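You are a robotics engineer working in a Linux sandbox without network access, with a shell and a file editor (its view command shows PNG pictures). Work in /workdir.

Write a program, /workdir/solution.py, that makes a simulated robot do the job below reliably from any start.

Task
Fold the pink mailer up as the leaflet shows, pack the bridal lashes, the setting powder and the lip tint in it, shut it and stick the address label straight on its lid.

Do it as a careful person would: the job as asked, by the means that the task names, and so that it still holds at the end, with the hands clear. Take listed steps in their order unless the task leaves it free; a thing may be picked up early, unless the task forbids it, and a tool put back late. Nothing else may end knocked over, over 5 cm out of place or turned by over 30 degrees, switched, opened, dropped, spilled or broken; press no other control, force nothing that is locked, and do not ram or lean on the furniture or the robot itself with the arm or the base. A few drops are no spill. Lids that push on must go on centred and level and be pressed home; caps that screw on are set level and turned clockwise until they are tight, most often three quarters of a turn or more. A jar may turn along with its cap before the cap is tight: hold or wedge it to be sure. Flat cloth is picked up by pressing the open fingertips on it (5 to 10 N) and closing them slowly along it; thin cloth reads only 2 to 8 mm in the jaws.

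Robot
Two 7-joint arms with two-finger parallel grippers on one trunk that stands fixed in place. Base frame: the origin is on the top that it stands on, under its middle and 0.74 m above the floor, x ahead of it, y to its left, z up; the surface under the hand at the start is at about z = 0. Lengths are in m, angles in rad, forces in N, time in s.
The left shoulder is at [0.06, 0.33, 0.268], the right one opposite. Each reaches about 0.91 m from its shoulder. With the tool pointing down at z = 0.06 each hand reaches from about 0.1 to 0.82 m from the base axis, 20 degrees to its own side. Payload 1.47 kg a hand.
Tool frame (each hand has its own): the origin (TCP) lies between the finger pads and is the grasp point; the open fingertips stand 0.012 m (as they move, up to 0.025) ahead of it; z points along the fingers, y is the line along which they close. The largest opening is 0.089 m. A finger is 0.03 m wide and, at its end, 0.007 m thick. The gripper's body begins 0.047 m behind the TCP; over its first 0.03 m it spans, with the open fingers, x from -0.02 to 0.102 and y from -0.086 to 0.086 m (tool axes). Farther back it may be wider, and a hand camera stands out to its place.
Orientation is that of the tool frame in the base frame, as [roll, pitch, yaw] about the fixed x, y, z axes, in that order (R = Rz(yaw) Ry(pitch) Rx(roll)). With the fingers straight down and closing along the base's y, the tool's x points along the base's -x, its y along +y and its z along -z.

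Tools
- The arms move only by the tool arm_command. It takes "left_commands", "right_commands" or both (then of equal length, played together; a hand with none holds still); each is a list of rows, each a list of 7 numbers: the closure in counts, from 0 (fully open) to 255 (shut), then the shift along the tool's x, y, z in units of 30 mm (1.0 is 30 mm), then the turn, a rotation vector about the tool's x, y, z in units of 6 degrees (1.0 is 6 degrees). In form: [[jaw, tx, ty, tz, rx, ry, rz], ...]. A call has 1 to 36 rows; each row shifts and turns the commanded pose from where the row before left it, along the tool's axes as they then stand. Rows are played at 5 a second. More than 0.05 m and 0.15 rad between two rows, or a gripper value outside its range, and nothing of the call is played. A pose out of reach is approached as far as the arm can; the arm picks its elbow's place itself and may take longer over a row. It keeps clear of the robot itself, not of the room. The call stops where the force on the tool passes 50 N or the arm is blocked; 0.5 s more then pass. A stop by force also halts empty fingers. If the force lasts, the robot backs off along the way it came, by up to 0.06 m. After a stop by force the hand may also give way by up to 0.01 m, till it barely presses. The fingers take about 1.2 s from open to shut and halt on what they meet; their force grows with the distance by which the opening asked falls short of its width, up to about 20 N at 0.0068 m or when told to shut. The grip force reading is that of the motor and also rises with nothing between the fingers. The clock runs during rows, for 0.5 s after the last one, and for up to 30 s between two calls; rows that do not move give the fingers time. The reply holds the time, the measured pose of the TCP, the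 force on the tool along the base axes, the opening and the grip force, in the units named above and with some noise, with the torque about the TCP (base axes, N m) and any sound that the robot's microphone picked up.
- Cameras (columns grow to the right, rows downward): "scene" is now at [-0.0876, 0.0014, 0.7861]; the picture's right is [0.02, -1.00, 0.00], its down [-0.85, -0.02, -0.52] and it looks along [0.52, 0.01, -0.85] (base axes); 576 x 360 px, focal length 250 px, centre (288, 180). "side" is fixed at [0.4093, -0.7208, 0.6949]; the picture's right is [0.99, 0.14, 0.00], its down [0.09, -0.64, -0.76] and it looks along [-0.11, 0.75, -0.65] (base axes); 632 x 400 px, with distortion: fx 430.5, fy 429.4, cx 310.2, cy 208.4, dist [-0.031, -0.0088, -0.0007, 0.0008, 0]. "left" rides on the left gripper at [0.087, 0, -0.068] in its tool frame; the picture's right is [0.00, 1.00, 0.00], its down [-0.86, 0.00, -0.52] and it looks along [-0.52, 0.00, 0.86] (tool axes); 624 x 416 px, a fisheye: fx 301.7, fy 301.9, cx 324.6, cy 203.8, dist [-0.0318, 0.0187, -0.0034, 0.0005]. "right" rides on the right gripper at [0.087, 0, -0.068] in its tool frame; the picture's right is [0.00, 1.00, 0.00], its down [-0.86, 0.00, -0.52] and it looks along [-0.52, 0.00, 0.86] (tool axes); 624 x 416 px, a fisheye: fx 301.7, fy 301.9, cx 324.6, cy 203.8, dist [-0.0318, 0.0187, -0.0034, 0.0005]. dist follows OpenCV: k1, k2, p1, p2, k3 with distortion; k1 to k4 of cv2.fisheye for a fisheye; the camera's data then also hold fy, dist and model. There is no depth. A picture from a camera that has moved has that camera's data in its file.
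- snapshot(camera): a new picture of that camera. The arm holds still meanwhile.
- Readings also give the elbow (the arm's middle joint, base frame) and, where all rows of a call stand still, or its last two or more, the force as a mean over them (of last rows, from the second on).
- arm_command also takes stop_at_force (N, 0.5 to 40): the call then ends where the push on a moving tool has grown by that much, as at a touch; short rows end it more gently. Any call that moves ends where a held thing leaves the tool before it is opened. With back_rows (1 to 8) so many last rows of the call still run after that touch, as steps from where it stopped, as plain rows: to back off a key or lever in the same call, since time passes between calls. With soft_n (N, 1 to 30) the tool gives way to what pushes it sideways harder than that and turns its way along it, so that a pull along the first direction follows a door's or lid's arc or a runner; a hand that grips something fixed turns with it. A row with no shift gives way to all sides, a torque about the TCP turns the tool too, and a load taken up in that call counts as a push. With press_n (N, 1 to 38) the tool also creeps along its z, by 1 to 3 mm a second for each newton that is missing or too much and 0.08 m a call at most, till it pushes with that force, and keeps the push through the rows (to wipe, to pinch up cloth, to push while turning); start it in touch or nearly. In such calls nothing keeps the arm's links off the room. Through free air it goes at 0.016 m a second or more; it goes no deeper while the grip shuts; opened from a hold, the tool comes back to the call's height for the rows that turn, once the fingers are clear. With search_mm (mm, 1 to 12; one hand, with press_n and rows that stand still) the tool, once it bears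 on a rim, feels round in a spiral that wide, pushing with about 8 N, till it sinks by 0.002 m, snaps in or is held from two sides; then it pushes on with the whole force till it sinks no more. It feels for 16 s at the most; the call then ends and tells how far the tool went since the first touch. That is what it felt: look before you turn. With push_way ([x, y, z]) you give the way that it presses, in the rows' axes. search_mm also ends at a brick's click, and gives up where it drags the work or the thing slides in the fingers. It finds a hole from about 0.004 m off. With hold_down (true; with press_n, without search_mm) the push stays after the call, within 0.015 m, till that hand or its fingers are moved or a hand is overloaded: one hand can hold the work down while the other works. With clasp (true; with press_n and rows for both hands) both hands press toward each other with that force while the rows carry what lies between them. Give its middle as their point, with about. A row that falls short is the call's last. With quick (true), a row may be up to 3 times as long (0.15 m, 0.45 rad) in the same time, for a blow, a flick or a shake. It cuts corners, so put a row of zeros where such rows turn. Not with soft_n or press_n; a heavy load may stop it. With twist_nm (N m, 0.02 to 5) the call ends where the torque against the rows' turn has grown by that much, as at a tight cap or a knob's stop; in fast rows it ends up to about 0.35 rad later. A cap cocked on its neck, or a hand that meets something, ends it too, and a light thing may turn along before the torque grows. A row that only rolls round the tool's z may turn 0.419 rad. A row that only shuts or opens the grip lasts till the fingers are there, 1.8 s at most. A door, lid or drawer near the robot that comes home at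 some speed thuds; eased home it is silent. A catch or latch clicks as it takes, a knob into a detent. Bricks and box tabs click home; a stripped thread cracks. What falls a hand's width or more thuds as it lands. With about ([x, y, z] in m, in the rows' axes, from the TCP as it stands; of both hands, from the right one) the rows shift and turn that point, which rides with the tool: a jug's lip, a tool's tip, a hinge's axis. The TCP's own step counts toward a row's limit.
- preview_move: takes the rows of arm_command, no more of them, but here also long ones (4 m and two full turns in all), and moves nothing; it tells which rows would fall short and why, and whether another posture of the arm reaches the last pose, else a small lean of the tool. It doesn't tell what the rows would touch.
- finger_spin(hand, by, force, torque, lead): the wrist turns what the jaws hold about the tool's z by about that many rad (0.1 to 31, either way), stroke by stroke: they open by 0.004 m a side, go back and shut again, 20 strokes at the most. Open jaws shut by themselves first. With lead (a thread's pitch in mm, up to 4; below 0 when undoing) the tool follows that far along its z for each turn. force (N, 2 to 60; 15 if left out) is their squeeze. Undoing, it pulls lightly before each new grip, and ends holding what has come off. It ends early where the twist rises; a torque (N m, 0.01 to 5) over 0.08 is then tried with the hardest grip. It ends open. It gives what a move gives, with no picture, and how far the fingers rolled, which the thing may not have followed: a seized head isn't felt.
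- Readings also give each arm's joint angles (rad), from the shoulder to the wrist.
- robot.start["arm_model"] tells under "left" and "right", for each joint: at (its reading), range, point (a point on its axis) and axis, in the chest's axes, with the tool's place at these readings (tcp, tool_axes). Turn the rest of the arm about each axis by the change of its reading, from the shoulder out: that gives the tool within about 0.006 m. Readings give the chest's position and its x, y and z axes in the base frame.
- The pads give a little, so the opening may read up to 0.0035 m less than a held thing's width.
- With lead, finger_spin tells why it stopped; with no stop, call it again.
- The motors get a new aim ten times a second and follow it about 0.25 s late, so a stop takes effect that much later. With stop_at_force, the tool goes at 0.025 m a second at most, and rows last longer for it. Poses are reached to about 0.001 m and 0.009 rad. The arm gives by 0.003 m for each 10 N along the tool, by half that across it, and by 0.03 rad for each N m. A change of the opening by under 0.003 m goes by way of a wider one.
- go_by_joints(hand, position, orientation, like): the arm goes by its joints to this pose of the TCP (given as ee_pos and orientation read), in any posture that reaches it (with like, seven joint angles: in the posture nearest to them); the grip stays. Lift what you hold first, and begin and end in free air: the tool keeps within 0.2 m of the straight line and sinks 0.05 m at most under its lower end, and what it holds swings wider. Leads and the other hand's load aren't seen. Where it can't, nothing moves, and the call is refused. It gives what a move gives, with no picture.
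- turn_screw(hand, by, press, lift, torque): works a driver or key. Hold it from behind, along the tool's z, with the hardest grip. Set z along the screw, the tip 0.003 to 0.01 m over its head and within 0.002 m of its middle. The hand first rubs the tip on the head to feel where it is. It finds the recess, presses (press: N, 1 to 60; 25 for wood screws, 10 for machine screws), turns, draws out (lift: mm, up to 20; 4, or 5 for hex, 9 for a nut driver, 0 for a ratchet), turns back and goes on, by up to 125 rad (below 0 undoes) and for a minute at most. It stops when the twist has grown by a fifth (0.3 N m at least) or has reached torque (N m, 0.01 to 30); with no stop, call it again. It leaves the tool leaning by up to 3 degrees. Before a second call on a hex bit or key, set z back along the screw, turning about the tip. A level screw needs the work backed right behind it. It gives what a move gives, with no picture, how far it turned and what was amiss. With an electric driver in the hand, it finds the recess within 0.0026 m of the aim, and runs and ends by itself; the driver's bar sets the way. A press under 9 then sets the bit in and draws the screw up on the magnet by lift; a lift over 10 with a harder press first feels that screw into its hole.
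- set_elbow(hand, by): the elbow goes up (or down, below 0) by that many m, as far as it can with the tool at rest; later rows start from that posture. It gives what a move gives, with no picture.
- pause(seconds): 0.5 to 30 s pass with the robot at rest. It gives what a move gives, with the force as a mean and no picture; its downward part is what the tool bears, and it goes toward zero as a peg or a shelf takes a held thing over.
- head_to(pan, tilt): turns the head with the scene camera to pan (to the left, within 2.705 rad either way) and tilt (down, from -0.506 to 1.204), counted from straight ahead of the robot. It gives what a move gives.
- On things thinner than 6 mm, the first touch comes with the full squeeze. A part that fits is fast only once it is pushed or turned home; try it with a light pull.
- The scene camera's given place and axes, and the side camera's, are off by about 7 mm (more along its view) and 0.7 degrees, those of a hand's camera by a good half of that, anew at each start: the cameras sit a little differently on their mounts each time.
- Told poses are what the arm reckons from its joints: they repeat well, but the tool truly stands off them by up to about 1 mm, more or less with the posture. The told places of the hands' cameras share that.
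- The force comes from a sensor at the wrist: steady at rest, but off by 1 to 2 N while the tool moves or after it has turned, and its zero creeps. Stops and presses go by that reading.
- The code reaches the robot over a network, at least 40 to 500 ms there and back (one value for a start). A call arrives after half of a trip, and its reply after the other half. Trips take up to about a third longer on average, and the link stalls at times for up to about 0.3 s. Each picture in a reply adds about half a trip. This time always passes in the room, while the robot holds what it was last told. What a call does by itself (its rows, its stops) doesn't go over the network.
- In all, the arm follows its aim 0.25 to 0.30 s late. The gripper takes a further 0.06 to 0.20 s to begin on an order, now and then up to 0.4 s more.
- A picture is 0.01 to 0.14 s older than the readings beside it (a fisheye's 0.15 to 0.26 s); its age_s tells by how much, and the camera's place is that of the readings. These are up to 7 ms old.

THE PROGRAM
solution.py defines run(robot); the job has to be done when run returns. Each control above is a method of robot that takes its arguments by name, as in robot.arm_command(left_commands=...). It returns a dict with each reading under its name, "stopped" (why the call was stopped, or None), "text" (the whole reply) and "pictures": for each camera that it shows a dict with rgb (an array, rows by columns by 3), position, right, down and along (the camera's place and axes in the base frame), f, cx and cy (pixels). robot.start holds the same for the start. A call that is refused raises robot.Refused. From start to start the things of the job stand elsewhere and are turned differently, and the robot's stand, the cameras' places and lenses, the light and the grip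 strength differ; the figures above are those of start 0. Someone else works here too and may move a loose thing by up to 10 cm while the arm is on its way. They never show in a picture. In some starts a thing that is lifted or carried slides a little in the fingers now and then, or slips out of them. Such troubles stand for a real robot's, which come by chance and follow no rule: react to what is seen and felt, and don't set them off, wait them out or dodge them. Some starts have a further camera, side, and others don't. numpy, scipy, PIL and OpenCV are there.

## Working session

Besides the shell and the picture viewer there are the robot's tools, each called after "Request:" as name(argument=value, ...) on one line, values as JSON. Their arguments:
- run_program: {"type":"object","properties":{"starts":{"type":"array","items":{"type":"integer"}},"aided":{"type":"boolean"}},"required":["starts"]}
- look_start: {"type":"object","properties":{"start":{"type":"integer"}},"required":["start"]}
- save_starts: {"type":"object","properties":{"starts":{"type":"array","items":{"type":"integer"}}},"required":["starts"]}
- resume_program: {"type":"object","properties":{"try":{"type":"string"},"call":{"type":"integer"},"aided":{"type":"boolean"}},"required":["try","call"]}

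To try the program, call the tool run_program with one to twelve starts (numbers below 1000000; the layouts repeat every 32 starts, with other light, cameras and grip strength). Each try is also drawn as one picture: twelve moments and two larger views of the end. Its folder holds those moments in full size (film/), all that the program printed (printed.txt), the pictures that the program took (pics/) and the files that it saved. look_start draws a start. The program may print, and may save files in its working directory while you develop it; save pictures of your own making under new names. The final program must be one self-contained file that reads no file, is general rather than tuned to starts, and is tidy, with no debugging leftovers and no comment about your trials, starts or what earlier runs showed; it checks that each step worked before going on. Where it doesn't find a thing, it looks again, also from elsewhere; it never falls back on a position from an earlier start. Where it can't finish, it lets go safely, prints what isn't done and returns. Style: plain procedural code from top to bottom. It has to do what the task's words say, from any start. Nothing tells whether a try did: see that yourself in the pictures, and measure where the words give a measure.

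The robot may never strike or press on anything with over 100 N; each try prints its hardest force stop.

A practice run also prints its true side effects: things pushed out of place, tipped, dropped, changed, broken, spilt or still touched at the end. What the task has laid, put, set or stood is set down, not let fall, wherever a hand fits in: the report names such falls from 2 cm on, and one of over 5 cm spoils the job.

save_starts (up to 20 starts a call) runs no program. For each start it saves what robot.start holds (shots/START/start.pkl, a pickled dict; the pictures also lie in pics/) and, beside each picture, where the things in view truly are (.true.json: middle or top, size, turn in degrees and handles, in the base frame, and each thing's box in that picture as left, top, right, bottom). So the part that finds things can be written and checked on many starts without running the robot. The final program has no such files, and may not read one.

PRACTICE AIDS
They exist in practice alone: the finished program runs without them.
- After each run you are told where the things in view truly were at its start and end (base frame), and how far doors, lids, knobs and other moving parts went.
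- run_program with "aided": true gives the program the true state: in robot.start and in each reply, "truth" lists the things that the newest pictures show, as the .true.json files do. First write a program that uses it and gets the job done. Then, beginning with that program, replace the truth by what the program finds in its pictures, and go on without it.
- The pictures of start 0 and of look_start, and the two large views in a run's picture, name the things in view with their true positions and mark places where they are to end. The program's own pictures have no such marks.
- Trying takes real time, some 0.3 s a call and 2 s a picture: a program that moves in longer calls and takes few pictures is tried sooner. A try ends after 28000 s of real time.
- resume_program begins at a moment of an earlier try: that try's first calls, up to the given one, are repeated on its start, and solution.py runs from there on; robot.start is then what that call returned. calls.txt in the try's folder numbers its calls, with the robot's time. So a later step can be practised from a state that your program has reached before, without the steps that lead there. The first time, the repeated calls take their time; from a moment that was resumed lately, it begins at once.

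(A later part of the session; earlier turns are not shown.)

```bash
cd /workdir && cat dev/see.py
```

```text
# ---------------------------------------------------------------- the mailer's shape

def panel(parent, hinge, axis, corners, mirror=False):
    """A panel of the flat blank: the panel it hangs on, its crease, and its outline on three layers of the card."""
    corners = np.array(corners + [(-x, y) for x, y in corners[::-1]] * mirror, float)
    edge = np.vstack([np.linspace(a, b, int(np.linalg.norm(b - a) // 28) + 1, endpoint=False)
                      for a, b in zip(corners, np.roll(corners, -1, 0))])
    return parent, np.r_[hinge, 1.5], np.r_[axis, 0], np.array([np.c_[edge, np.full(len(edge), z)] for z in (0.2, 1.5, 2.8)])


def blank():
    panels = {'base': panel(None, (0, 51.5), (-1, 0), [(93.3, -51.5), (93.3, 51.5)], True),
              'front': panel('base', (0, -51.5), (-1, 0), [(90, -51.5), (90, -120.3), (10, -120.3), (5, -112)], True),
              'back': panel('base', (0, 51.5), (1, 0), [(90, 51.5), (90, 120.4)], True),
              'lid': panel('back', (0, 120.4), (1, 0), [(82, 120.4), (82, 220.1)], True),
              'tuck': panel('lid', (0, 220.1), (1, 0), [(77, 220.1), (77, 262), (70.5, 275.5), (57, 282)], True)}
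    for name, parent, corners in (('wing', 'lid', [(82, 122), (120, 141), (141, 165), (141, 192), (82, 212)]),
                                  ('front ear', 'front', [(90, -55.5), (135.5, -55.5), (135.5, -101), (111, -117), (90, -117)]),
                                  ('back ear', 'back', [(90, 55.5), (135.5, 55.5), (135.5, 101), (111, 117), (90, 117)]),
                                  ('outer', 'base', [(93.3, -53), (162.3, -53), (162.3, 53), (93.3, 53)]),
                                  ('top', 'outer', [(162.3, -50), (169.3, -50), (169.3, 50), (162.3, 50)]),
                                  ('inner', 'top', [(169.3, -49.2), (236.4, -46.1), (236.4, 46.1), (169.3, 49.2)])):
        for side in SIDES:
            panels[name, side] = panel(parent if parent in panels else (parent, side), (side * corners[0][0], 0), (0, -side),
                                       [(side * x, y) for x, y in corners])
    return panels


PANELS = blank()


def folded(state):
    """Each panel's outline in the mailer's frame, with the creases bent as the state says."""
    frames, outlines = {None: (np.eye(3), np.zeros(3))}, {}
    for name, (parent, hinge, axis, outline) in PANELS.items():
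        axes, origin = frames[parent]
        bent = axes @ turn(axis, state.get(name, 0))
        frames[name] = bent, origin + (axes - bent) @ hinge
        outlines[name] = outline @ bent.T + frames[name][1]
    return outlines


# ---------------------------------------------------------------- seeing

def view_of(camera, picture):
    """A picture with its redness and blueness against the table's green, its brightness, and how pink each pixel is."""
    logs = np.log(cv2.GaussianBlur(picture['rgb'].astype(np.float32), (0, 0), 0.7) + 8)
    red, blue, light = logs[..., 0] - logs[..., 1], logs[..., 2] - logs[..., 1], logs[..., 1]
    if camera not in S['table']:
        greenish = (light > 4.5) & (np.maximum(red, blue) < 0.04) & (red + blue < -0.12)
        counts, reds, blues = np.histogram2d(red[greenish], blue[greenish], 100, [(-0.4, 0.1)] * 2)
        peak = np.unravel_index(cv2.GaussianBlur(counts, (0, 0), 2).argmax(), counts.shape)
        S['table'][camera] = float(reds[peak[0]]), float(blues[peak[1]])
    red, blue = red - S['table'][camera][0], blue - S['table'][camera][1]
    pinkness = np.minimum(red / 0.44, (red + 2 * blue) / 0.74)
    ground = (light > 3.6) & ((pinkness < 0.14) | (blue < 0.02) & (red < 0.26))
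    known = cv2.morphologyEx(np.uint8(ground | (pinkness > 0.7) & (logs[..., 0] > 3.7)), cv2.MORPH_OPEN, np.ones((2, 2)))
    known = cv2.morphologyEx(known, cv2.MORPH_CLOSE, np.ones((7, 7)))
    if camera in HANDS:
        known[int(picture['cy'] + 0.55 * picture['f']):] = 0
    return dict(picture, camera=camera, red=red, blue=blue, light=light, known=np.float32(known),
                pink=np.clip((pinkness - 0.25) / 0.5, 0, 1), green=(light > 3.6) & (np.hypot(red, blue) < 0.08))


def camera_pose(view, state):
    """A view's place and axes. The state holds how far each camera sits off what is told."""
    error = np.array([state.get((view['camera'], k), 0) for k in range(6)])
    axes = np.array([view['right'], view['down'], view['along']]).T
    return 1000 * np.array(view['position']) + axes @ error[:3], axes @ turn(error[3:], 0.2)


def project(view, points, state=M):
    """The pixels of points of the base frame."""
    place, axes = camera_pose(view, state)
    seen = (points - place) @ axes
    if view.get('model') == 'fisheye':
        radius = np.hypot(seen[..., 0], seen[..., 1]) + 1e-9
        angle = np.arctan2(radius, seen[..., 2])
        scale = angle * np.polyval([*view['dist'][::-1], 1], angle ** 2) / radius
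    else:
        scale = 1 / np.maximum(seen[..., 2], 1)
    return seen[..., :2] * scale[..., None] * (view['f'], view.get('fy', view['f'])) + (view['cx'], view['cy'])


def cast(view, pixels, height):
    """Where the rays of pixels meet a level plane."""
    place, axes = camera_pose(view, M)
    flat = (pixels - np.array([view['cx'], view['cy']], float)) / (view['f'], view.get('fy', view['f']))
    if view.get('model') == 'fisheye':
        flat = cv2.fisheye.undistortPoints(flat[None], np.eye(3), np.array(view['dist'], float))[0]
    rays = np.c_[flat, np.ones(len(flat))] @ axes.T
    return place + rays * (height - place[2]) / np.minimum(rays[:, 2:], -0.05)


def from_above(view, layer, centre, reach, cell):
    """A layer of a view as a square map of the level plane about a point: x along its columns, y along its rows."""
    steps = np.arange(-reach, reach + cell / 2, cell)
    pixels = project(view, np.stack(np.meshgrid(steps, steps, 0.0), -1)[:, :, 0] + centre).astype(np.float32)
    return cv2.remap(np.float32(layer), pixels, None, cv2.INTER_LINEAR)


def silhouette(view, state):
    outlines = [layer for outline in folded(state).values() for layer in outline]
    pixels = project(view, np.vstack(outlines) @ turn('z', state['yaw']).T + (state['x'], state['y'], 0), state)
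    image = np.zeros(2 * np.array(view['pink'].shape), np.uint8)
    for polygon in np.split(np.int32(np.clip(pixels, -2000, 2000) * 32 + 8.5), np.cumsum([len(o) for o in outlines])[:-1]):
        cv2.fillPoly(image, [polygon], 255, cv2.LINE_8, 4)
    return cv2.resize(image, None, fx=0.5, fy=0.5, interpolation=cv2.INTER_AREA) / np.float32(255)


def misfit(view, state, blur):
    wrong = (silhouette(view, state) - view['pink']) * view['known']
    return cv2.GaussianBlur(cv2.resize(wrong, None, fx=1 / blur, fy=1 / blur, interpolation=cv2.INTER_AREA), (0, 0), 1).ravel()


def fit(views, doubts, blurs=(16, 8, 4, 2)):
    """Adjusts the doubted entries of M, each with its likely error, till the mailer's outline matches the views."""
    keys, firmness = list(doubts), 1 / np.array(list(doubts.values()), float) ** 2
    prior = np.array([M[key] for key in keys])
    for blur in blurs:
        for _ in range(8):
            normal, pull = np.diag(firmness), firmness * (prior - [M[key] for key in keys])
            for view in views:
                wrong = misfit(view, M, blur)
                slopes = np.zeros((len(keys), len(wrong)), np.float32)
                for k, key in enumerate(keys):
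                    if key[0] not in S['table'] or key[0] == view['camera']:
                        more, less = (misfit(view, {**M, key: M[key] + step * blur}, blur) for step in (0.35, -0.35))
                        slopes[k] = (more - less) / (0.7 * blur)
                weighed = slopes * (blur ** 3 / 4 / (1 + 40 / blur * wrong ** 2))
                normal, pull = normal + weighed @ slopes.T, pull - weighed @ wrong
            change = np.clip(np.linalg.solve(normal, pull), -1.5 * blur, 1.5 * blur)
            for key, by in zip(keys, change):
                M[key] += by
            if abs(change).max() < 0.3 * blur:
                break


def find_blank(view):
    """Sets the flat blank's place from one wide view."""
    centre, cell = np.array([220.0, 0, 3]), 6
    evidence = from_above(view, (2 * view['pink'] - 1) * view['known'], centre, 600, cell)
    matches = []
    for yaw in range(-180, 180, 5):
        shape = np.zeros((105, 105), np.float32)
        for outline in folded({}).values():
            cv2.fillPoly(shape, [np.int32((outline[0] @ turn('z', yaw).T)[:, :2] / cell + 52.5)], 1)
        _, score, _, corner = cv2.minMaxLoc(cv2.matchTemplate(evidence, 2 * shape - cv2.dilate(shape, np.ones((7, 7))), cv2.TM_CCORR))
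        matches.append((score / shape.sum(), *(centre[:2] - 600 + cell * (np.array(corner) + 52)), yaw))
    score, M['x'], M['y'], M['yaw'] = max(matches)
    return score


def patches(view, name, top):
    """Each patch with a thing's colour and about its size, as points of the plane of its top."""
    red, blue, light = view['red'], view['blue'], view['light']
    for slack in (-0.25, 0, 0.25):
        coloured = {POWDER: (light < 4.45 + 1.2 * slack) & (red > 0) & (red < 0.42 + slack / 2) & (blue < 0.3),
                    LASHES: (red < slack / 3 - 0.12) & (blue > -0.05) & (blue < 0.24),
                    TINT: (red > 0.15) & (blue > 0.3 - slack / 3) & (blue > 0.8 * red),
                    LABEL: (light > 4.9 - slack) & (red > 0.07) & (red < 0.29)}[name]
        coloured = cv2.morphologyEx(np.uint8(coloured), cv2.MORPH_CLOSE, np.ones((3, 3)))
        for contour in cv2.findContours(coloured, cv2.RETR_LIST, cv2.CHAIN_APPROX_NONE)[0]:
            if cv2.contourArea(contour, oriented=True) > -60:
                continue
            rim = cast(view, contour[:, 0], top)
            if 40 < np.ptp(rim, axis=0).max() < 150:
                filled = from_above(view, cv2.drawContours(0 * coloured, [contour], 0, 1, -1), rim.mean(0), 80, 1) > 0.5
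                smooth = cv2.morphologyEx(np.uint8(filled), cv2.MORPH_OPEN, cv2.getStructuringElement(cv2.MORPH_ELLIPSE, (15, 15)))
                if smooth.any():
                    yield rim.mean(0) + np.pad(np.argwhere(smooth.T) - 80, ((0, 0), (0, 1)))


def sightings(view, name, top):
    """The likeness, top centre and yaw of each patch that may be the thing. A label has its feeder to its left."""
    for points in patches(view, name, top):
        centre, sides, yaw = cv2.minAreaRect(np.float32(points[:, :2]))
        centre, yaw = np.r_[centre, top], yaw + 90 * (sides[0] < sides[1])
        wrong = np.r_[np.sort(sides)[::-1] - SIZE[name][:2], 60 * (1 - len(points) / np.prod(sides))]
        sight = 1000 * np.array(view['position']) - centre
        likeness = np.exp(-wrong @ wrong / (90 if name == LABEL else 250)) * sight[2] / np.linalg.norm(sight)
        if name == LABEL:
            slate = (view['light'] < 4.8) & (view['blue'] > 0.05) & (view['blue'] < 0.28) & (view['red'] < 0.25)
            backing, yaw = max((from_above(view, slate, centre + 60 * heading(way + 90), 24, 4).mean(), way) for way in (yaw, yaw + 180))
            likeness *= backing
        if likeness > 0.15:
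            yield likeness, centre, yaw


def find(views, name, top, near=None):
    """The top centre and yaw of a thing as the views back them best, or None."""
    seen = [sighting for view in views for sighting in sightings(view, name, top)]
    backing = [sum(other[0] * np.exp(-np.linalg.norm(other[1] - centre) / 15) for other in seen)
               * (1 if near is None else np.exp(-np.sum((centre - near)[:2] ** 2) / 250 ** 2)) for _, centre, _ in seen]
    return seen[np.argmax(backing)][1:] if max(backing, default=0) > 0.3 else None


def look(*cameras):
    wait(0.5)
    return [view_of(camera, S['robot'].snapshot(camera=camera)['pictures'][camera]) for camera in cameras]


def bareness(views):
    """The share of the mailer's silhouette that isn't pink."""
    covered = [silhouette(view, M) * view['known'] for view in views]
    return sum((part * (1 - view['pink'])).sum() for part, view in zip(covered, views)) / (sum(part.sum() for part in covered) + 1)


def locate(*creases):
    """Looks where the mailer lies now and how far the named creases are bent; searches wider if it isn't as expected."""
    views, before = look(*HANDS, 'scene'), dict(M)
    for shift in [None, 0 * UP] + [70 * heading(way) for way in range(0, 360, 60)]:
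        if shift is not None:
            M.clear()
            M.update(before, x=before['x'] + shift[0], y=before['y'] + shift[1])
            creases = list(dict.fromkeys([*creases, 'back', 'lid']))
            for crease in creases:
                fit(views, {'x': 60, 'y': 60, 'yaw': 20}, (16, 8))
                M[crease] = min(range(-70 * (crease == 'lid'), 111, 10),
                                key=lambda angle: sum((misfit(view, {**M, crease: angle}, 4) ** 2).sum() for view in views))
        fit(views, {'x': 30, 'y': 30, 'yaw': 15, **{crease: 15 for crease in creases}}, (8, 4, 2))
        if bareness(views) < 0.06:
            return
    M.clear()
    M.update(before)
    raise Failed('the mailer does not look as it should')
```

```bash
cd /workdir && cat dev/room.py; cat dev/dbg.py; cat dev/mk.py; cat tmp/j.py; cat tmp/x.py
```

```text
# ---------------------------------------------------------------- the room on the table

def park(hand, y=None):
    """Takes a hand high up beside the mailer, with its camera on it."""
    y = M['y'] if y is None else y
    position = np.array([np.clip(M['x'], 270, 400), y + 250 * np.sign(SHOULDER[hand][1]), 260])
    azimuth = np.degrees(np.arctan2(position[1] - y, position[0] - M['x']))
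    if np.linalg.norm(position - S['aim'][hand][0]) > 45:
        travel({hand: (position, tool(azimuth), OPEN)})
        straighten(hand)


def review(*creases):
    """Parks the free hands and finds the mailer again."""
    for hand in HANDS:
        if hand != S['carrier']:
            park(hand)
    if S['reviewed'] is not S['reply']:
        locate(*creases)
        S['reviewed'] = S['reply']


def look_from(*stands, middle=0):
    """Views of both hands from mirrored stands (x, y, z, azimuth, pitch)."""
    views = []
    for x, y, z, azimuth, pitch in stands:
        travel({hand: (np.array([x, middle + side * y, z], float), tool(side * azimuth, pitch), OPEN) for hand, side in zip(HANDS, SIDES)})
        views += look(*HANDS)
    return views


def search(names, views):
    """Finds things in the views, and looks from more places while one is missing."""
    for stand in ((320, 360, 250, 0, 15), (230, 560, 250, 25, 10), (250, 170, 220, -30, 0), (130, 570, 220, 70, 10), (400, 470, 220, 60, 5), None):
        missing = []
        for name in names:
            found = find(views, name, TOP[name], S['things'][TINT][0] if name == POWDER and TINT in S['things'] else None)
            if found:
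                S['things'][name] = found
            else:
                missing.append(name)
        if not missing:
            return
        if stand:
            views += look_from(stand)
    raise Failed(f'the {missing[0]} was not found')


def survey():
    """Finds everything, learns how the cameras sit from the flat blank, and maps the free room."""
    views = look_from((320, 360, 250, 0, 15), (230, 560, 250, 25, 10))
    scene = look('scene')
    expect(find_blank(scene[0]) > 0.6, 'the flat mailer was not found')
    near = look_from((290, 150, 200, -25, 5), (310, 250, 260, 85, 0), middle=M['y']) + scene
    fit(near + views[:2], {'x': 30, 'y': 30, 'yaw': 10, **{(camera, k): (4 if k < 3 else 2) * (1 if camera in HANDS else 2)
                                                           for camera in S['table'] for k in range(6)}})
    expect(bareness(near) < 0.03, 'the mailer did not lie still')
    views += near
    search((LABEL, LASHES, TINT, POWDER), views)
    map_room(views)


def map_room(views):
    """Notes where the table ends, and how far each place above it is from the nearest obstacle."""
    x, y, z = np.meshgrid(*(np.arange(low, high + 1, 10.0) for low, high in zip(ROOM_CORNER, (1100, 800, 400))), indexing='ij', sparse=True)
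    votes = sum(from_above(view, view['green'] | (silhouette(view, M) > 0), (300, 0, 0), 800, 10).T for view in views)
    robot = (np.hypot(x, y) < 52) & (z < 65) | (abs(y) < 25) & (x < np.where(z < 125, 75, 55 - z / 8))
    robot |= np.hypot(x - 60, abs(y) - 330) < np.where(z < 180, 64, 115)
    taken = ndimage.binary_opening(votes < 1.3, np.ones((4, 4)))[..., None] & ~ndimage.binary_dilation(robot[..., :1], iterations=2)
    far = x[(x > 330) & (taken[:, abs(y.ravel()) < 200].mean(1, keepdims=True) > 0.15) | (x > 600)].min() - 5
    beside = {name: np.hypot(x - centre[0], y - centre[1]) for name, (centre, _) in S['things'].items()}
    height = np.where(np.minimum.reduce([beside[name] for name in (POWDER, LASHES, TINT)]) < 125, 20, 75) * taken
    if heading(M['yaw'])[1] < 0:
        # The mailer's lid points to the leaflet, which leans away from it.
        height, S['edge'] = np.maximum(height, np.minimum(28 * np.cumsum(taken & (x > far), 0), 270)), np.inf
    else:
        height, S['edge'] = height * ((x < far - 10) | (beside[LASHES] < 90) | (beside[POWDER] < 90)), far
    label, yaw = S['things'][LABEL]
    local = (x - label[0] + 1j * (y - label[1])) * np.exp(-1j * np.radians(yaw))
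    feeder = (abs(local.real) < 62) & (abs(local.imag - 50) < 72) & (z < 85)
    solid = (z < height + 5) & (height > 0) | feeder | robot & (z > 15)
    S['room'] = ndimage.distance_transform_edt(~solid, 10) - 5


def placed(points, places):
    """Points of the mailer's frame in the base frame, for many places (x, y, yaw) of the mailer."""
    flat = (points @ [1, 1j, 0]) * np.exp(1j * np.radians(places[..., 2:])) + places[..., :1] + 1j * places[..., 1:2]
    return np.stack(np.broadcast_arrays(flat.real, flat.imag, points[:, 2]), -1)


def clearance(points, places):
    cells = np.moveaxis(placed(points, places) - ROOM_CORNER, -1, 0) / 10
    return ndimage.map_coordinates(S['room'], cells, order=1, mode='nearest')


def hand_margin(hand, where, places, facing):
    """How much reach, wrist turn and room a hand has to spare in a pose that rides with the mailer."""
    wrist = placed(to_mailer([where[0] - 247 * where[1][:, 2]]), places)[..., 0, :] - SHOULDER[hand]
    distance, radial = np.linalg.norm(wrist, axis=-1), np.degrees(np.arctan2(wrist[..., 1], wrist[..., 0]))
    azimuth, middle = twist_and_lean(hand, where)[0] - M['yaw'], -45 * np.sign(SHOULDER[hand][1])
    twist = wrap(azimuth + facing - middle) + places[..., 2] - facing - wrap(radial - middle)
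    room = (clearance(to_mailer(balls(where)), places) - HAND_BALLS[:, 3]).min(-1)
    return np.minimum.reduce([distance - 222, 655 - distance, 2 * (166 - abs(twist)), room])


def table_margin(points, places):
    return S['edge'] - placed(np.array([(x, y, 0) for x, y in points]), places)[..., 0].max(-1)


def card_margin(bends, places):
    points = np.vstack([outline[1] for outline in folded({**M, **bends}).values()])
    points = points[np.unique(np.round(points / 25), axis=0, return_index=True)[1]]
    return clearance(points, places).min(-1)


def make_room(needs, pressed=((0, -15),), bends=(), facing=None):
    """Slides the gripped mailer to the nearest place where the hands can take the needed poses and the card can bend.

    The needs list poses by the side of the hand. The pressed points of the mailer have to be over the table.
    """
    hand, start = S['carrier'], mailer_place()
    facing = facing or squared(M['yaw'])
    needs = {side: needs.get(side, []) + ([front_grip(side)] if M['front'] > 45 else []) for side in SIDES}
    spans = (24, 22, 12 if abs(wrap(M['yaw'] - facing)) < 90 else 46)
    places = start + np.stack(np.meshgrid(*(np.arange(-n, n + 1) for n in spans), indexing='ij'), -1) * (10, 10, 5)
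    passing = np.minimum.reduce([card_margin({}, places), table_margin([(0, 20)], places), hand_margin(hand, S['aim'][hand], places, squared(M['yaw']))])
    askew = wrap(places[..., 2] - facing)
    margin = np.minimum.reduce([passing, table_margin(pressed, places), 5 * (55 - abs(askew))]
                               + [card_margin(bend, places) for bend in bends]
                               + [hand_margin(hand_on(side, facing), where, places, places[..., 2] - askew)
                                  for side in needs for where in needs[side]])
    toll, cost = 1 + np.minimum(passing - 8, 0) ** 2 / 10, np.full(margin.shape, 1e6)
    cost[spans] = 0
    strides = np.linalg.norm(np.indices((3, 3, 3)) - 1, axis=0)
    for _ in range(2 * max(spans)):
        cost = np.minimum(cost, ndimage.grey_erosion(cost, structure=-strides, mode='nearest') + toll)
    cells = [np.array(np.unravel_index((np.minimum(margin, 12) - cost / 8).argmax(), cost.shape))]
    if margin[spans] > min(margin[tuple(cells[0])] - 3, 6):
        return
    cost = np.pad(cost, 1, constant_values=1e6)
    while tuple(cells[-1]) != spans:
        around = cost[tuple(slice(k, k + 3) for k in cells[-1])] + strides
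        cells.append(cells[-1] - 1 + np.unravel_index(around.argmin(), around.shape))
    path = np.array([places[tuple(cell)] for cell in cells[::-1]])
    park(partner(hand), path[:, 1].min() if hand == 'left' else path[:, 1].max())
    spot, attitude = to_mailer(S['aim'][hand][0]), mailer_axes().T @ S['aim'][hand][1]
    way = []
    for M['x'], M['y'], M['yaw'] in path:
        way.append(at(spot, attitude, (0, 0, 0)))
    move({hand: way})
    check_grip()
    review()

import sys, pickle, traceback, time, zlib, base64
np.set_printoptions(suppress=True, precision=1, linewidth=170)
T = {}; FRESH = set(); STATES = []; LOG = []; RESUME = None; STOP = None; SPY = ()
def log(*a, end='\n'):
    with open('log.txt', 'a') as f: f.write(' '.join(map(str, a)) + end)
def fm(v, d=1): return ','.join(f'{round(float(x), d) + 0:g}' for x in v)
def short(n): return ''.join(w[0] for w in n.split())
def where_from(k=4):
    f = sys._getframe(1); names = []
    while f:
        if f.f_code.co_name not in ('play', 'move', 'expect', 'call', 'nudge', 'attempt', 'run'): names.append(f'{f.f_code.co_name}:{f.f_lineno}')
        f = f.f_back
    return ' '.join(names[:k])
def take(r):
    for t in r.get('truth') or []:
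        n = t['name'].replace('pink mailer ', ''); T[n] = t; FRESH.add(n)
class Proxy:
    def __init__(s, r): s.r = r; s.start = r.start; s.Refused = r.Refused
    def __getattr__(s, n):
        def call(**k):
            try: r = getattr(s.r, n)(**k)
            except s.Refused as e: log('  REFUSED', n, e, where_from()); raise
            if n != 'snapshot': FRESH.clear()
            take(r)
            odd = [l for l in r.get('text', '').split('\n') if any(w in l for w in ('out of reach', 'limit', 'blocked', 'heard', 'stopped in')) and 'stop_at_force' not in k]
            if odd: log(f"   ! t{r.get('time_s', 0):.0f}", ' | '.join(odd).replace('; the commanded pose is now the measured one', '')[:200], where_from(2))
            return r
        return call
def snap(*cams):
    for c in cams:
        if c in CAMS: S['robot'].snapshot(camera=c)
def tip(h, spot=TIP):
    p, R = pose(h); return to_mailer(p + R @ np.array(spot, float))
NAMES = {'front wall': 'front', 'back wall': 'back', 'lid': 'lid', 'tuck flap': 'tuck',
         **{f'{w} {a}': (b, s) for w, s in (('left', -1), ('right', 1)) for a, b in (('front ear', 'front ear'), ('back ear', 'back ear'), ('outer wall', 'outer'), ('wall top', 'top'), ('inner wall', 'inner'), ('lid wing', 'wing'))}}
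def state():
    s = ' '.join(f"{short(n)}={T[n]['now']:.0f}/{M[k]:.0f}" for n, k in NAMES.items() if n in FRESH and (abs(T[n]['now'] - M[k]) > 3.5 or isinstance(k, str) and abs(M[k]) > 3))
    if 'pink mailer' in FRESH:
        m = T['pink mailer']; s += f" d={fm(to_mailer(1000 * np.array(m['centre']))[:2])},{wrap(m['yaw'] - M['yaw']):.1f}" + (f" tilt={m['tilt']}" if m['tilt'] else '')
    return s
def check(tag='', hands=HANDS):
    log(f"  {tag} t{S['reply']['time_s']:.0f}", *[f"{h[0].upper()}({fm(tip(h), 0)})F({fm(force(h) @ mailer_axes(), 0)})o{opening(h):.1f}" for h in hands], state())
_locate, _expect, _attempt, _play, _run, _find, _bare, _plan, _survey = locate, expect, attempt, play, run, find, bareness, plan, survey
def bareness(v):
    S['bare'] = _bare(v); return S['bare']
def locate(*c):
    t = time.process_time(); before = dict(M)
    try: _locate(*c)
    finally:
        log(f"  loc t{S['reply']['time_s']:.0f} ({fm([M['x'], M['y'], M['yaw']], 0)})", state(), f"b{100 * S['bare']:.1f} {time.process_time() - t:.0f}s")
        LOG.append(dict(kind='loc', t=S['reply']['time_s'], before=before, after=dict(M), creases=c, truth={n: T[n] for n in FRESH}))
def find(views, name, top, near=None):
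    r = _find(views, name, top, near)
    log('  find', name[:6], r and (fm([*r[0][:2], r[1]], 0), name in T and fm([*(r[0] - 1000 * np.array(T[name]['centre']))[:2], wrap(r[1] - T[name]['yaw'], 90), T[name]['tilt']])))
    return r
def expect(c, trouble):
    if not c: log('  FAIL', trouble, where_from(2)); snap('scene', 'side'); check('at fail')
    _expect(c, trouble)
def attempt(aim, *a):
    if STOP and aim.startswith(STOP): snap('scene', 'side'); check('stop'); raise KeyboardInterrupt
    log(f"# {aim} t{S['reply']['time_s']:.1f}")
    STATES.append((aim, S['reply']['time_s'], zlib.compress(pickle.dumps(({k: (np.float16(np.minimum(v, 90)) if k == 'room' else v) for k, v in S.items() if k not in ('robot', 'reply', 'reviewed')}, dict(M))))))
    return _attempt(aim, *a)
def play(ways, step=45.0, **options):
    before = {h: (S['aim'][h], list(S['reply'][h + '_joint angles'])) for h in ways}
    ok = _play(ways, step, **options); at_ = where_from()
    for h, way in ways.items():
        LOG.append(dict(kind='play', hand=h, q0=before[h][1], q1=list(S['reply'][h + '_joint angles']), ok=ok, t=S['reply']['time_s'], F=force(h), at=at_, tip=tip(h), opening=opening(h),
                        path=[before[h][0]] + way))
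    if any(n + ':' in at_ for n in SPY): snap('side' if 'side' in CAMS else 'scene'); check(at_.split()[0])
    return ok
def survey():
    if not RESUME: return _survey()
    s, m = pickle.loads(zlib.decompress(base64.b64decode(RESUME[1]))); S.update(s); S['room'] = S['room'].astype(float); M.update(m)
def plan():
    if RESUME: yaw, M['yaw'] = M['yaw'], (90 if np.isfinite(S['edge']) else -90)
    steps = _plan()
    if RESUME: M['yaw'] = yaw
    while RESUME and not steps[0][0].startswith(RESUME[0]): steps.pop(0)
    return steps
def run(robot):
    global CAMS
    take(robot.start); CAMS = list(robot.start['pictures']) if not RESUME else RESUME[2]
    robot = Proxy(robot)
    if 'left_ee_pos' not in robot.start: robot.start = robot.pause(seconds=0.5)
    try: _run(robot)
    except KeyboardInterrupt: pass
    except Exception: log(traceback.format_exc()); raise
    finally: pickle.dump((LOG, STATES), open('log.pkl', 'wb'))
# usage: mk.py [final] [from=RUN_startS:aim] [stop=aim] [spy=f1,f2] [extra=file]
import sys,pickle,base64,glob,os,py_compile
os.chdir('/workdir'); o=dict((a.split('=',1)+[1])[:2] for a in sys.argv[1:])
s=''.join(open(f'dev/{f}.py').read() for f in ('core','see','room','fold','shut','main'))
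if 'final' not in o:
    s=s.replace("    if margin[spans] > min(","    log('  room', where_from(2).split()[1], fm(start, 0), fm([margin[spans]], 0), '->', fm(places[tuple(cells[0])], 0), fm([margin[tuple(cells[0])], cost[tuple(cells[0])]], 0))\n    if margin[spans] > min(")
    s+=open('dev/dbg.py').read()
    if 'stop' in o: s+=f"STOP = {o['stop']!r}\n"
    if 'spy' in o: s+=f"SPY = {o['spy'].split(',')!r}\n"
    if 'extra' in o: s+=open(o['extra']).read()
    if 'from' in o:
        run,aim=o['from'].split(':'); st=[x for x in pickle.load(open(f'runs/{run}/log.pkl','rb'))[1] if x[0].startswith(aim)][0]
        calls=[l.split() for l in open(f'runs/{run}/calls.txt') if l[0].isdigit()]
        print('resume',run,'call',[c[0] for c in calls if float(c[1])<=st[1]+0.06 and c[3]!='snapshot'][-1],st[:2],[' '.join(c) for c in calls if abs(float(c[1])-st[1])<1.5])
        cams=['scene','left','right']+['side']*bool(glob.glob(f"runs/*_{run.split('_')[1]}/pics/*side.png"))
        s+=f"RESUME = ({st[0]!r}, {base64.b64encode(st[2])!r}, {cams!r})\n"
open('solution.py','w').write(s); py_compile.compile('solution.py',doraise=True)
import sys,pickle,numpy as np
L=pickle.load(open(f'runs/{sys.argv[1]}/log.pkl','rb')); L=L[0] if isinstance(L,tuple) else L
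a,b=map(float,sys.argv[2:4])
f=lambda v,d=0:','.join(f'{round(float(x),d)+0:g}' for x in v)
for e in L:
    if a<=e['t']<=b and 'hand' in e: print(f"{e['t']:.0f}",e['hand'][0],str(e['at'])[:60].replace('where_from','')[:44],'' if e['ok'] else 'STOP','tip',f(e.get('tip',[]),1),'F',f(e['F']),'q',f(np.degrees(e['q1'])),'o%.1f'%e.get('opening',0))
_p2 = plan
def plan():
    global STOP
    if M['yaw'] < 0: STOP = 'raise the back'
    return _p2()
```

```bash
cd /workdir && for s in 0 2 1 3; do echo "=== $s"; grep -v "find" runs/081_start$s/log.txt | cut -c1-230 | head -60; done
```

```text
=== 0
# raise the front wall t24.2
  loc t29 (306,50,94)  d=0.4,2.4,0.1 b1.0 0s
   ! t35 stopped in row 3 (left hand): the force on the tool passed its limit at 50 N (the readings are from after the stop) hold:267 raise_front:739
  FAIL a hand was stopped on its way hold:267 raise_front:739
  at fail t35 L(54,22,2)F(11,11,31)o0.0 R(-234,12,235)F(-2,-2,0)o88.8  d=0.4,2.4,0.1
  loc t42 (306,54,94)  d=0.6,1.4,0.0 b1.0 0s
  loc t87 (306,54,94)  d=-0.5,1.9,-0.6 b1.2 0s
# crease the back wall t87.3
  room lever_back:801 306,54,94 -5 -> 356,64,99 12,11
  loc t102 (355,62,99) fw=90/90 d=0.1,1.4,0.0 b0.8 0s
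  loc t124 (355,61,99) fw=89/90 bw=28/29 d=2.2,1.1,0.0 b0.7 0s
# raise the back wall t123.8
  room push_back:842 355,61,99 -13 -> 395,81,109 13,9
  loc t131 (396,81,109) fw=90/90 bw=28/29 d=2,0.5,0.3 b0.7 0s
  loc t185 (410,77,120) l=-29/-17 tf=-1/-11 lbe=-29/-24 d=1,2.7,-0.7 b2.0 1s
# lock one side t185.1
  room fold_ears:882 410,77,120 20 -> 410,77,120 20,0
  room right_back_wall:896 410,77,120 32 -> 410,77,120 32,0
  room roll_side:923 410,77,120 23 -> 410,77,120 23,0
   ! t244 stopped in row 15 (right hand): the held thing left the tool roll_side:933 make_side:954
   ! t255 heard: click press_tab:944 make_side:955
  loc t262 (411,80,120) fw=90/90 bw=85/85 l=-26/-23 d=-1.2,1.9,0.5 b1.2 0s
# lock the other side t262.2
  loc t269 (411,80,120) l=-26/-23 tf=1/-11 d=-0.9,1.8,-0.1 b2.5 0s
  room fold_ears:882 411,80,120 -115 -> 451,50,85 16,17
  loc t281 (451,48,85) fw=89/90 bw=85/85 l=-26/-23 d=0.3,0.7,-0.2 b0.6 0s
  room roll_side:923 451,48,85 17 -> 451,48,85 17,0
   ! t323 stopped in row 17 (left hand): the held thing left the tool roll_side:936 make_side:954
   ! t330 heard: click press_tab:944 make_side:955
  loc t336 (451,49,85) fw=90/90 bw=83/85 d=0.8,1.4,0.1 b0.6 0s
# pack the setting powder t336.1
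  loc t343 (452,50,85) tf=1/-11 d=-0.5,1.8,-0.1 b2.2 0s
  FAIL it is not seen in the mailer pack:1023 <module>:74
  at fail t366 L(242,73,236)F(1,2,-2)o88.8 R(-1,5,128)F(0,0,1)o88.8 fw=90/90 bw=83/85 l=-28/-29 tf=1/-11 d=1.7,0,-1.1
  loc t373 (454,53,84) tf=1/-11 d=-0.7,2.1,-0.2 b4.7 0s
  loc t428 (454,52,84) tf=1/-11 d=-0.2,1.9,-0.2 b4.9 0s
=== 2
# raise the front wall t24.9
  loc t33 (219,-12,83)  d=0.8,-0.4,-0.2 b1.3 0s
  loc t80 (218,-12,83)  d=0.7,-0.5,0.2 b1.9 0s
# crease the back wall t79.6
  room lever_back:801 218,-12,83 -32 -> 368,-12,83 14,30
  loc t97 (368,-15,82) fw=90/90 d=0.8,-0.5,-0.3 b0.8 0s
  loc t119 (369,-14,82) fw=90/90 bw=29/29 d=1.2,0,0.5 b0.7 0s
# raise the back wall t119.0
  room push_back:842 369,-14,82 -20 -> 409,76,107 14,21
  loc t130 (409,75,108) fw=89/90 bw=29/29 d=1.5,-0.5,-0.6 tilt=1 b0.6 0s
  loc t189 (421,73,112) l=-28/-24 tf=-1/-6 llw=6/0 d=1,-0.4,0.0 b1.4 0s
# lock one side t188.6
  room fold_ears:882 421,73,112 -28 -> 401,73,92 15,9
  loc t201 (401,74,92) fw=90/90 bw=84/87 l=-28/-24 d=1.1,-0.9,0.0 b1.4 0s
  room right_back_wall:896 401,74,92 19 -> 401,74,92 19,0
  room roll_side:923 401,74,92 19 -> 401,74,92 19,0
   ! t256 stopped in row 12 (right hand): the held thing left the tool roll_side:936 make_side:954
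   ! t258 stopped in row 4 (right hand): the held thing left the tool roll_side:936 make_side:954
   ! t265 heard: click press_tab:944 make_side:955
  loc t275 (401,75,92) fw=90/90 bw=84/88 l=-26/-32 d=-1.3,0.5,0.1 b1.2 0s
# lock the other side t275.1
  loc t282 (401,75,92) llw=6/0 d=-0.8,-0.3,-0.2 b2.1 0s
  room fold_ears:882 401,75,92 -40 -> 371,25,67 15,13
  loc t296 (370,25,67) fw=90/90 bw=84/88 l=-26/-32 d=-0.7,-0.2,-0.5 b1.1 0s
  room roll_side:923 370,25,67 22 -> 370,25,67 22,0
   ! t336 stopped in row 8 (left hand): the held thing left the tool roll_side:936 make_side:954
   ! t346 heard: click press_tab:944 make_side:955
  loc t352 (370,26,67) fw=90/90 bw=83/84 d=-0.2,0.4,-0.4 b0.7 0s
# pack the setting powder t352.2
  loc t361 (369,26,67) l=-27/-26 tf=1/-6 llw=6/0 d=-0.8,-0.9,-0.4 b2.2 0s
  FAIL the fingers missed it pack:1017 <module>:74
  at fail t377 L(230,95,235)F(0,0,0)o88.3 R(-336,-99,6)F(0,0,6)o25.0 tf=1/-6 d=-0.8,-0.9,-0.4
  loc t388 (370,26,68) l=-27/-26 tf=1/-6 llw=6/0 d=-0.7,-0.8,-0.5 b2.2 0s
  FAIL it is not seen in the mailer pack:1023 <module>:74
  at fail t413 L(230,95,235)F(0,0,0)o88.3 R(0,3,123)F(0,0,1)o89.0 fw=90/90 bw=83/84 l=-27/-26 tf=1/-6 llw=6/0 d=0.2,-0.4,-0.5
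  loc t420 (370,26,67) l=-27/-26 tf=1/-6 llw=6/0 d=-0.1,-0.6,-0.4 b5.7 0s
=== 1
# raise the front wall t21.9
  loc t26 (281,-52,103)  d=-0.7,0.7,0.3 b0.9 0s
  loc t70 (281,-53,102)  d=0.1,0.2,-0.1 b1.0 0s
# crease the back wall t70.0
  room lever_back:801 281,-53,102 -21 -> 361,-53,82 13,18
  loc t85 (361,-54,82) fw=90/90 d=0.2,0.5,-0.2 b0.8 0s
  loc t104 (361,-55,82) fw=90/90 bw=28/28 d=0.7,0.5,-0.3 b0.6 0s
# raise the back wall t104.1
  room push_back:842 361,-55,82 -60 -> 421,-35,72 12,13
  loc t111 (422,-35,72) fw=90/90 bw=28/28 d=0.2,1.3,-0.1 b0.5 0s
  loc t164 (422,-35,72) rbe=0/-24 d=11.9,0.9,-12.1 tilt=24 b6.5 20s
  loc t182 (422,-35,72) rbe=0/-24 d=11.9,0.9,-12.1 tilt=24 b6.4 9s
  loc t192 (422,-35,72) rbe=0/-24 d=11.9,0.9,-12.1 tilt=24 b6.5 8s
=== 3
# raise the front wall t22.2
  loc t28 (274,46,69)  d=-1.1,0,-0.0 b1.0 0s
   ! t39 stopped in row 6 (left hand): the force on the tool passed its limit at 50 N (the readings are from after the stop) travel:245 raise_flap:716
  FAIL an arm could not get to its place travel:247 raise_flap:716
  at fail t39 L(54,20,2)F(2,4,5)o0.0 R(-151,-130,142)F(0,0,0)o44.0  d=-1.1,0,-0.0
  loc t50 (275,44,69)  d=-0.7,0.6,0.0 b1.0 0s
   ! t57 stopped in row 2 (left hand): the force on the tool passed its limit at 50 N (the readings are from after the stop) hold:270 raise_front:739
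  FAIL a hand was stopped on its way hold:270 raise_front:739
  at fail t57 L(53,21,3)F(1,3,2)o0.0 R(-232,-89,236)F(0,0,0)o88.3  d=-1.2,-0.7,0.0
  loc t64 (275,41,69)  d=-0.8,-0.1,0.3 b1.0 0s
   ! t72 stopped in row 2 (left hand): the force on the tool passed its limit at 50 N (the readings are from after the stop) hold:270 raise_front:739
  FAIL a hand was stopped on its way hold:270 raise_front:739
  at fail t72 L(54,21,2)F(1,3,2)o0.0 R(-229,-89,236)F(0,0,0)o88.3  d=-1.4,-1.4,0.3
```

```bash
cd /workdir && python3 tmp/j.py 081_start3 28 72 | grep " l "; echo; python3 tmp/j.py 081_start0 29 55 | grep " l "; echo; python3 tmp/j.py 081_start1 26 40 | grep " l ";  echo; python3 tmp/j.py 081_start2 33 50 | grep " l "; grep -n "" runs/081_start3/calls.txt | sed -n 25,45p
```

```text
33 l travel:245 raise_front:738 <module>:74 _run_  tip 54.6,22.6,6 F -2,2,1 q -14,-9,65,161,20,24,11 o0.0
34 l hold:267 raise_front:739 <module>:74 _run_co  tip 54.3,21.7,2 F -5,4,11 q -16,-7,67,161,17,23,14 o0.0
35 l hold:270 raise_front:739 <module>:74 _run_co  tip 54,20.8,1.8 F -11,8,27 q -17,-7,67,161,16,23,14 o0.0
36 l hold:270 raise_front:739 <module>:74 _run_co  tip 54,20.7,1.7 F -9,6,33 q -16,-7,67,161,16,22,14 o0.0
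37 l hold:270 raise_front:739 <module>:74 _run_co  tip 54,20.7,1.8 F -3,4,27 q -16,-7,66,161,17,22,13 o0.0
41 l withdraw:1188 <module>:74 _run_code:88 _run_  tip 54.3,21.3,51.1 F -2,2,1 q -4,-22,55,159,30,38,4 o23.9
47 l travel:245 park:514 withdraw:1190 <module>:7  tip 233.6,90.3,234.9 F -2,1,1 q -32,-64,27,152,23,89,70 o88.7
55 l travel:245 raise_front:738 <module>:74 _run_  tip 53.1,21.3,6.8 F -2,2,1 q -15,-8,65,160,19,24,12 o0.0
56 l hold:267 raise_front:739 <module>:74 _run_co  tip 53.1,21.7,2.4 F -4,4,10 q -16,-7,67,161,16,23,14 o0.0
57 l hold:270 raise_front:739 <module>:74 _run_co STOP tip 53.2,20.6,2.6 F -2,2,2 q -17,-6,67,160,14,23,16 o0.0
59 l withdraw:1188 <module>:74 _run_code:88 _run_  tip 52.7,21.2,51.3 F -2,2,1 q -5,-21,56,158,29,38,5 o23.9
63 l travel:245 park:514 withdraw:1190 <module>:7  tip 233,90.5,234.6 F -2,1,1 q -32,-64,27,152,24,89,70 o88.7
70 l travel:245 raise_front:738 <module>:74 _run_  tip 53.8,22.7,6.2 F -2,2,2 q -16,-8,67,160,17,24,14 o0.0
71 l hold:267 raise_front:739 <module>:74 _run_co  tip 54.6,22,2.8 F -5,5,11 q -17,-6,68,160,15,23,15 o0.0

34 l travel:245 raise_front:738 <module>:74 _run_  tip 53.9,21.9,7.2 F -2,3,-3 q -6,-5,54,160,11,23,41 o0.0
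35 l hold:267 raise_front:739 <module>:74 _run_co STOP tip 54,22.1,2.2 F -12,10,31 q -7,-4,55,160,8,22,44 o0.0
38 l withdraw:1188 <module>:74 _run_code:88 _run_  tip 53.9,21.8,52.5 F -2,2,-3 q 1,-19,48,158,23,36,32 o24.1
41 l travel:245 park:514 withdraw:1190 <module>:7  tip 250.5,-16.6,236.1 F -1,2,-2 q -26,-52,23,149,19,82,76 o88.8
48 l travel:245 raise_front:738 <module>:74 _run_  tip 54.3,21.2,4.5 F -2,3,-2 q -8,-5,55,160,9,23,43 o0.0
49 l hold:267 raise_front:739 <module>:74 _run_co  tip 54.7,21.4,3.7 F -6,7,12 q -8,-5,56,161,10,23,42 o0.0
50 l hold:270 raise_front:739 <module>:74 _run_co  tip 54.5,21,1.8 F -14,13,37 q -9,-4,57,160,8,23,44 o0.0
51 l hold:270 raise_front:739 <module>:74 _run_co  tip 54.5,20.9,1.9 F -8,4,30 q -9,-4,56,161,10,21,42 o0.0
52 l hold:270 raise_front:739 <module>:74 _run_co  tip 54.5,20.9,1.9 F -4,4,28 q -8,-5,56,161,10,21,42 o0.0

30 l travel:245 raise_front:738 <module>:74 _run_  tip 53.8,22.5,6.9 F 2,0,1 q -38,-37,103,142,58,45,32 o0.0
32 l hold:267 raise_front:739 <module>:74 _run_co  tip 53.2,22.3,2.3 F 0,1,10 q -39,-38,104,142,59,44,32 o0.0
33 l hold:270 raise_front:739 <module>:74 _run_co  tip 53.2,22.2,2 F -3,3,21 q -39,-37,104,142,59,44,32 o0.0
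34 l hold:270 raise_front:739 <module>:74 _run_co  tip 53.1,22.2,1.9 F -5,4,32 q -39,-37,105,142,59,44,32 o0.0
35 l hold:270 raise_front:739 <module>:74 _run_co  tip 53.2,22.1,1.9 F -3,0,30 q -39,-37,104,143,59,43,31 o0.0

38 l travel:245 raise_front:738 <module>:74 _run_  tip 54.8,22.3,6.8 F 1,0,0 q -18,-28,90,156,52,36,19 o0.0
40 l hold:267 raise_front:739 <module>:74 _run_co  tip 54.2,21.8,2.2 F -2,4,12 q -20,-27,92,156,52,35,19 o0.0
41 l hold:270 raise_front:739 <module>:74 _run_co  tip 54.2,21.8,1.8 F -4,6,25 q -20,-27,93,156,52,35,19 o0.0
42 l hold:270 raise_front:739 <module>:74 _run_co  tip 54.2,21.8,1.8 F -7,3,31 q -20,-27,92,156,52,34,19 o0.0
44 l hold:270 raise_front:739 <module>:74 _run_co  tip 54.2,21.7,1.7 F -3,2,32 q -20,-26,92,156,53,34,19 o0.0
25:25 35.3 s arm_command
26:26 36.3 s arm_command
27:27 37.3 s arm_command
28:28 39.1 s arm_command
29:29 39.2 s snapshot
30:30 39.3 s snapshot
31:31 41.4 s arm_command
32:32 42.6 s arm_command
33:33 46.8 s arm_command
34:34 48.6 s arm_command
35:35 49.7 s pause
36:36 49.8 s snapshot
37:37 50.0 s snapshot
38:38 50.1 s snapshot
39:39 54.7 s arm_command
40:40 56.1 s arm_command
41:41 57.2 s arm_command
42:42 57.3 s snapshot
43:43 57.4 s snapshot
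44:44 59.1 s arm_command
45:45 63.3 s arm_command
```

```bash
cd /workdir && python3 tmp/j.py 081_start1 104 165; echo; for s in 7 9 16; do echo "=== $s"; grep -v "find" runs/081_start$s/log.txt | cut -c1-200 | head -24; done
```

```text
110 r make_room:656 push_back:842 <module>:74 _run  tip -53.9,-51.7,40.4 F 0,0,0 q 7,11,22,135,-2,30,138 o2.7
113 r push_back:844 <module>:74 _run_code:88 _run_  tip -53.5,-62.4,39.2 F 0,1,0 q 0,22,23,119,9,51,125 o2.7
117 l travel:245 push_back:845 <module>:74 _run_co  tip 69.1,-12.2,9.2 F 3,0,2 q 19,35,19,102,-6,61,22 o0.0
119 l hold:267 push_back:846 <module>:74 _run_code  tip 68.3,-12.6,6.5 F 0,1,11 q 19,36,19,102,-6,60,22 o0.0
120 l hold:270 push_back:846 <module>:74 _run_code  tip 68.4,-12.6,6.2 F 0,2,18 q 19,35,19,103,-6,59,22 o0.0
121 l hold:270 push_back:846 <module>:74 _run_code  tip 68.4,-12.6,6 F 1,2,26 q 19,35,19,103,-6,59,22 o0.0
122 l hold:270 push_back:846 <module>:74 _run_code  tip 68.4,-12.6,5.8 F 1,1,29 q 19,35,19,104,-6,58,22 o0.0
124 r let_go:674 release:681 push_back:847 <module  tip -58.4,-75.5,81.6 F 0,1,-1 q -1,19,23,116,10,58,124 o40.0
133 r travel:245 push_back:848 <module>:74 _run_co  tip -117.4,218.3,39.7 F 0,1,0 q 48,-27,28,175,11,22,-98 o0.0
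137 r push_back:849 <module>:74 _run_code:88 _run_  tip 55.6,15.7,23.1 F 0,1,0 q 18,25,35,125,-65,44,-59 o0.0
138 l let_up:274 push_back:850 <module>:74 _run_co  tip 74.2,-2,11.9 F 2,0,1 q 18,34,19,104,-6,61,22 o0.0
139 l push_back:851 <module>:74 _run_code:88 _run_  tip 183.8,-26.7,62.5 F 3,-1,1 q 10,28,16,102,-6,68,10 o0.0
141 r push_back:852 <module>:74 _run_code:88 _run_  tip 56.2,16.7,9.3 F 0,-1,3 q 19,27,34,125,-68,43,-57 o0.0
142 l push_back:854 <module>:74 _run_code:88 _run_  tip 244.1,-26.5,102.5 F 2,0,1 q 5,24,14,101,-6,73,4 o0.0
146 l travel:245 park:514 push_back:855 <module>:7  tip 230.7,98.3,234.7 F 2,0,1 q 4,-23,13,134,6,69,109 o88.3
152 r push_back:857 <module>:74 _run_code:88 _run_  tip -19.6,191.5,62 F 0,1,0 q 19,-6,50,149,-18,34,-78 o0.0
161 r travel:245 park:514 review:522 push_back:859  tip -245.1,-55.8,234.7 F 0,1,0 q -50,-40,46,135,28,77,76 o88.3

=== 7
# lift the tuck flap t22.3
  loc t27 (86,156,-98)  d=0.2,-0.9,0.2 b1.8 0s
  loc t87 (83,153,-97) tf=64/65 d=0,-0.8,-0.3 b1.2 0s
# crease the back wall t86.7
  room lift_lid:774 83,153,-97 -33 -> 113,153,-112 13,7
  loc t97 (117,158,-112) tf=76/76 d=2.8,-1.2,0.5 b1.4 0s
  loc t129 (117,162,-113) bw=55/58 l=3/-1 tf=18/20 d=1.7,-1.7,-0.1 b3.3 1s
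  room lift_lid:785 117,162,-113 -131 -> 257,112,-68 13,36
  FAIL the card is not in the fingers check_grip:669 make_room:657
  at fail t137 L(-19,148,173)F(-5,-2,-1)o11.5 R(236,-83,235)F(-3,-1,-1)o88.4 bw=31/58 tf=40/20 d=-85,-28.3,-20.1 tilt=11
  loc t142 (226,182,-90) tf=6/-35 d=1.7,-7.3,-1.1 b3.1 1s
  FAIL the card is not in the fingers check_grip:669 lift_lid:772
  at fail t148 L(-19,226,31)F(0,-1,1)o0.0 R(319,43,235)F(-2,-2,-1)o88.4 bw=45/58 tf=6/-35 d=1.7,-38.3,-1.1
  loc t158 (192,180,-91) tf=6/-37 d=-0.3,-3.6,0.1 b2.2 1s
  FAIL the card is not in the fingers check_grip:669 lift_lid:772
  at fail t165 L(-21,225,30)F(0,1,1)o0.0 R(246,84,234)F(-2,-2,-1)o88.4 bw=25/58 tf=-4/-37 d=4.9,-62.5,15.1 tilt=12
=== 9
# lift the tuck flap t22.1
  loc t27 (109,-166,-79)  d=0.1,-1.5,-0.1 b2.2 0s
  loc t88 (107,-162,-81) tf=65/66 d=0.3,-0.8,-0.4 b1.2 0s
# crease the back wall t88.2
  room lift_lid:774 107,-162,-81 -18 -> 117,-162,-71 13,4
  loc t99 (117,-165,-70) tf=76/76 d=-2.3,-0.3,0.5 b1.2 0s
  loc t131 (115,-168,-71) bw=55/58 l=3/-1 tf=17/20 d=-1.7,-0.9,-0.1 b3.1 0s
  room lift_lid:785 115,-168,-71 -125 -> 235,-88,-106 13,30
  loc t139 (236,-87,-105) bw=55/58 tf=18/20 d=1.3,-1.5,0.2 b1.9 0s
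# raise the front wall t140.8
  loc t144 (238,-89,-105) tf=6/20 d=0.7,-5,-0.8 b3.0 0s
  loc t206 (238,-90,-104) tf=6/20 d=0.4,-2.6,-0.7 b2.4 1s
  FAIL the front wall does not stand raise_front:743 <module>:74
  at fail t206 L(-251,-31,235)F(0,0,1)o88.8 R(233,93,235)F(0,-1,0)o88.8 tf=6/20 d=0.4,-2.6,-0.7
  loc t268 (239,-91,-104) tf=6/20 d=1.2,-3.7,-0.3 b2.7 0s
  stop t268 L(-251,-28,235)F(0,0,1)o88.3 R(234,89,235)F(0,-1,-1)o88.8 tf=6/20 d=1.2,-3.7,-0.3
=== 16
# lift the tuck flap t30.6
  loc t38 (131,167,-60)  d=1,-1.5,0.0 b1.1 0s
  loc t112 (131,165,-59) tf=66/68 d=0.4,-1.7,0.2 b1.1 0s
# crease the back wall t112.0
  room lift_lid:774 131,165,-59 -56 -> 181,155,-84 14,12
  loc t127 (181,157,-84) tf=76/76 d=1.5,-1.5,0.2 b1.9 0s
  loc t169 (180,158,-85) bw=55/57 l=3/3 tf=18/17 d=0.2,-3.1,0.7 b1.5 1s
  room lift_lid:785 180,158,-85 -80 -> 220,88,-75 14,16
  loc t180 (203,126,-86) bw=46/57 l=3/3 tf=27/17 low=-4/0 d=2.1,-17.5,3.9 tilt=7 b3.0 0s
   ! t185 left hand out of reach, approached as far as the arm can: row 1 (row 1: the arm can't take that pose from this posture; short by 0.0 m and 0.052 rad) let_go:674 release:681
  FAIL a hand was stopped on its way let_go:674 release:681
  at fail t185 L(-11,155,174)F(1,0,0)o40.1 R(292,45,235)F(1,0,1)o88.7 bw=52/57 l=1/3 tf=8/17 d=2.8,-7.5,-0.1
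  loc t192 (199,124,-86) tf=6/-34 d=0.6,-2.8,0.2 b2.0 1s
  FAIL the card is not in the fingers check_grip:669 lift_lid:772
  at fail t201 L(-20,227,31)F(1,0,0)o0.0 R(289,52,235)F(1,0,1)o88.7 bw=46/57 l=0/3 tf=6/-34 d=0.5,-34.8,3.2
  loc t210 (169,122,-84) l=0/3 tf=6/-45 d=0.5,-5.6,1.3 b3.0 1s
  FAIL the card is not in the fingers check_grip:669 lift_lid:772
  at fail t219 L(-20,227,30)F(1,0,0)o0.0 R(292,71,235)F(1,0,1)o88.7 bw=46/57 l=0/3 tf=6/-45 d=1,-21.7,5.3
```

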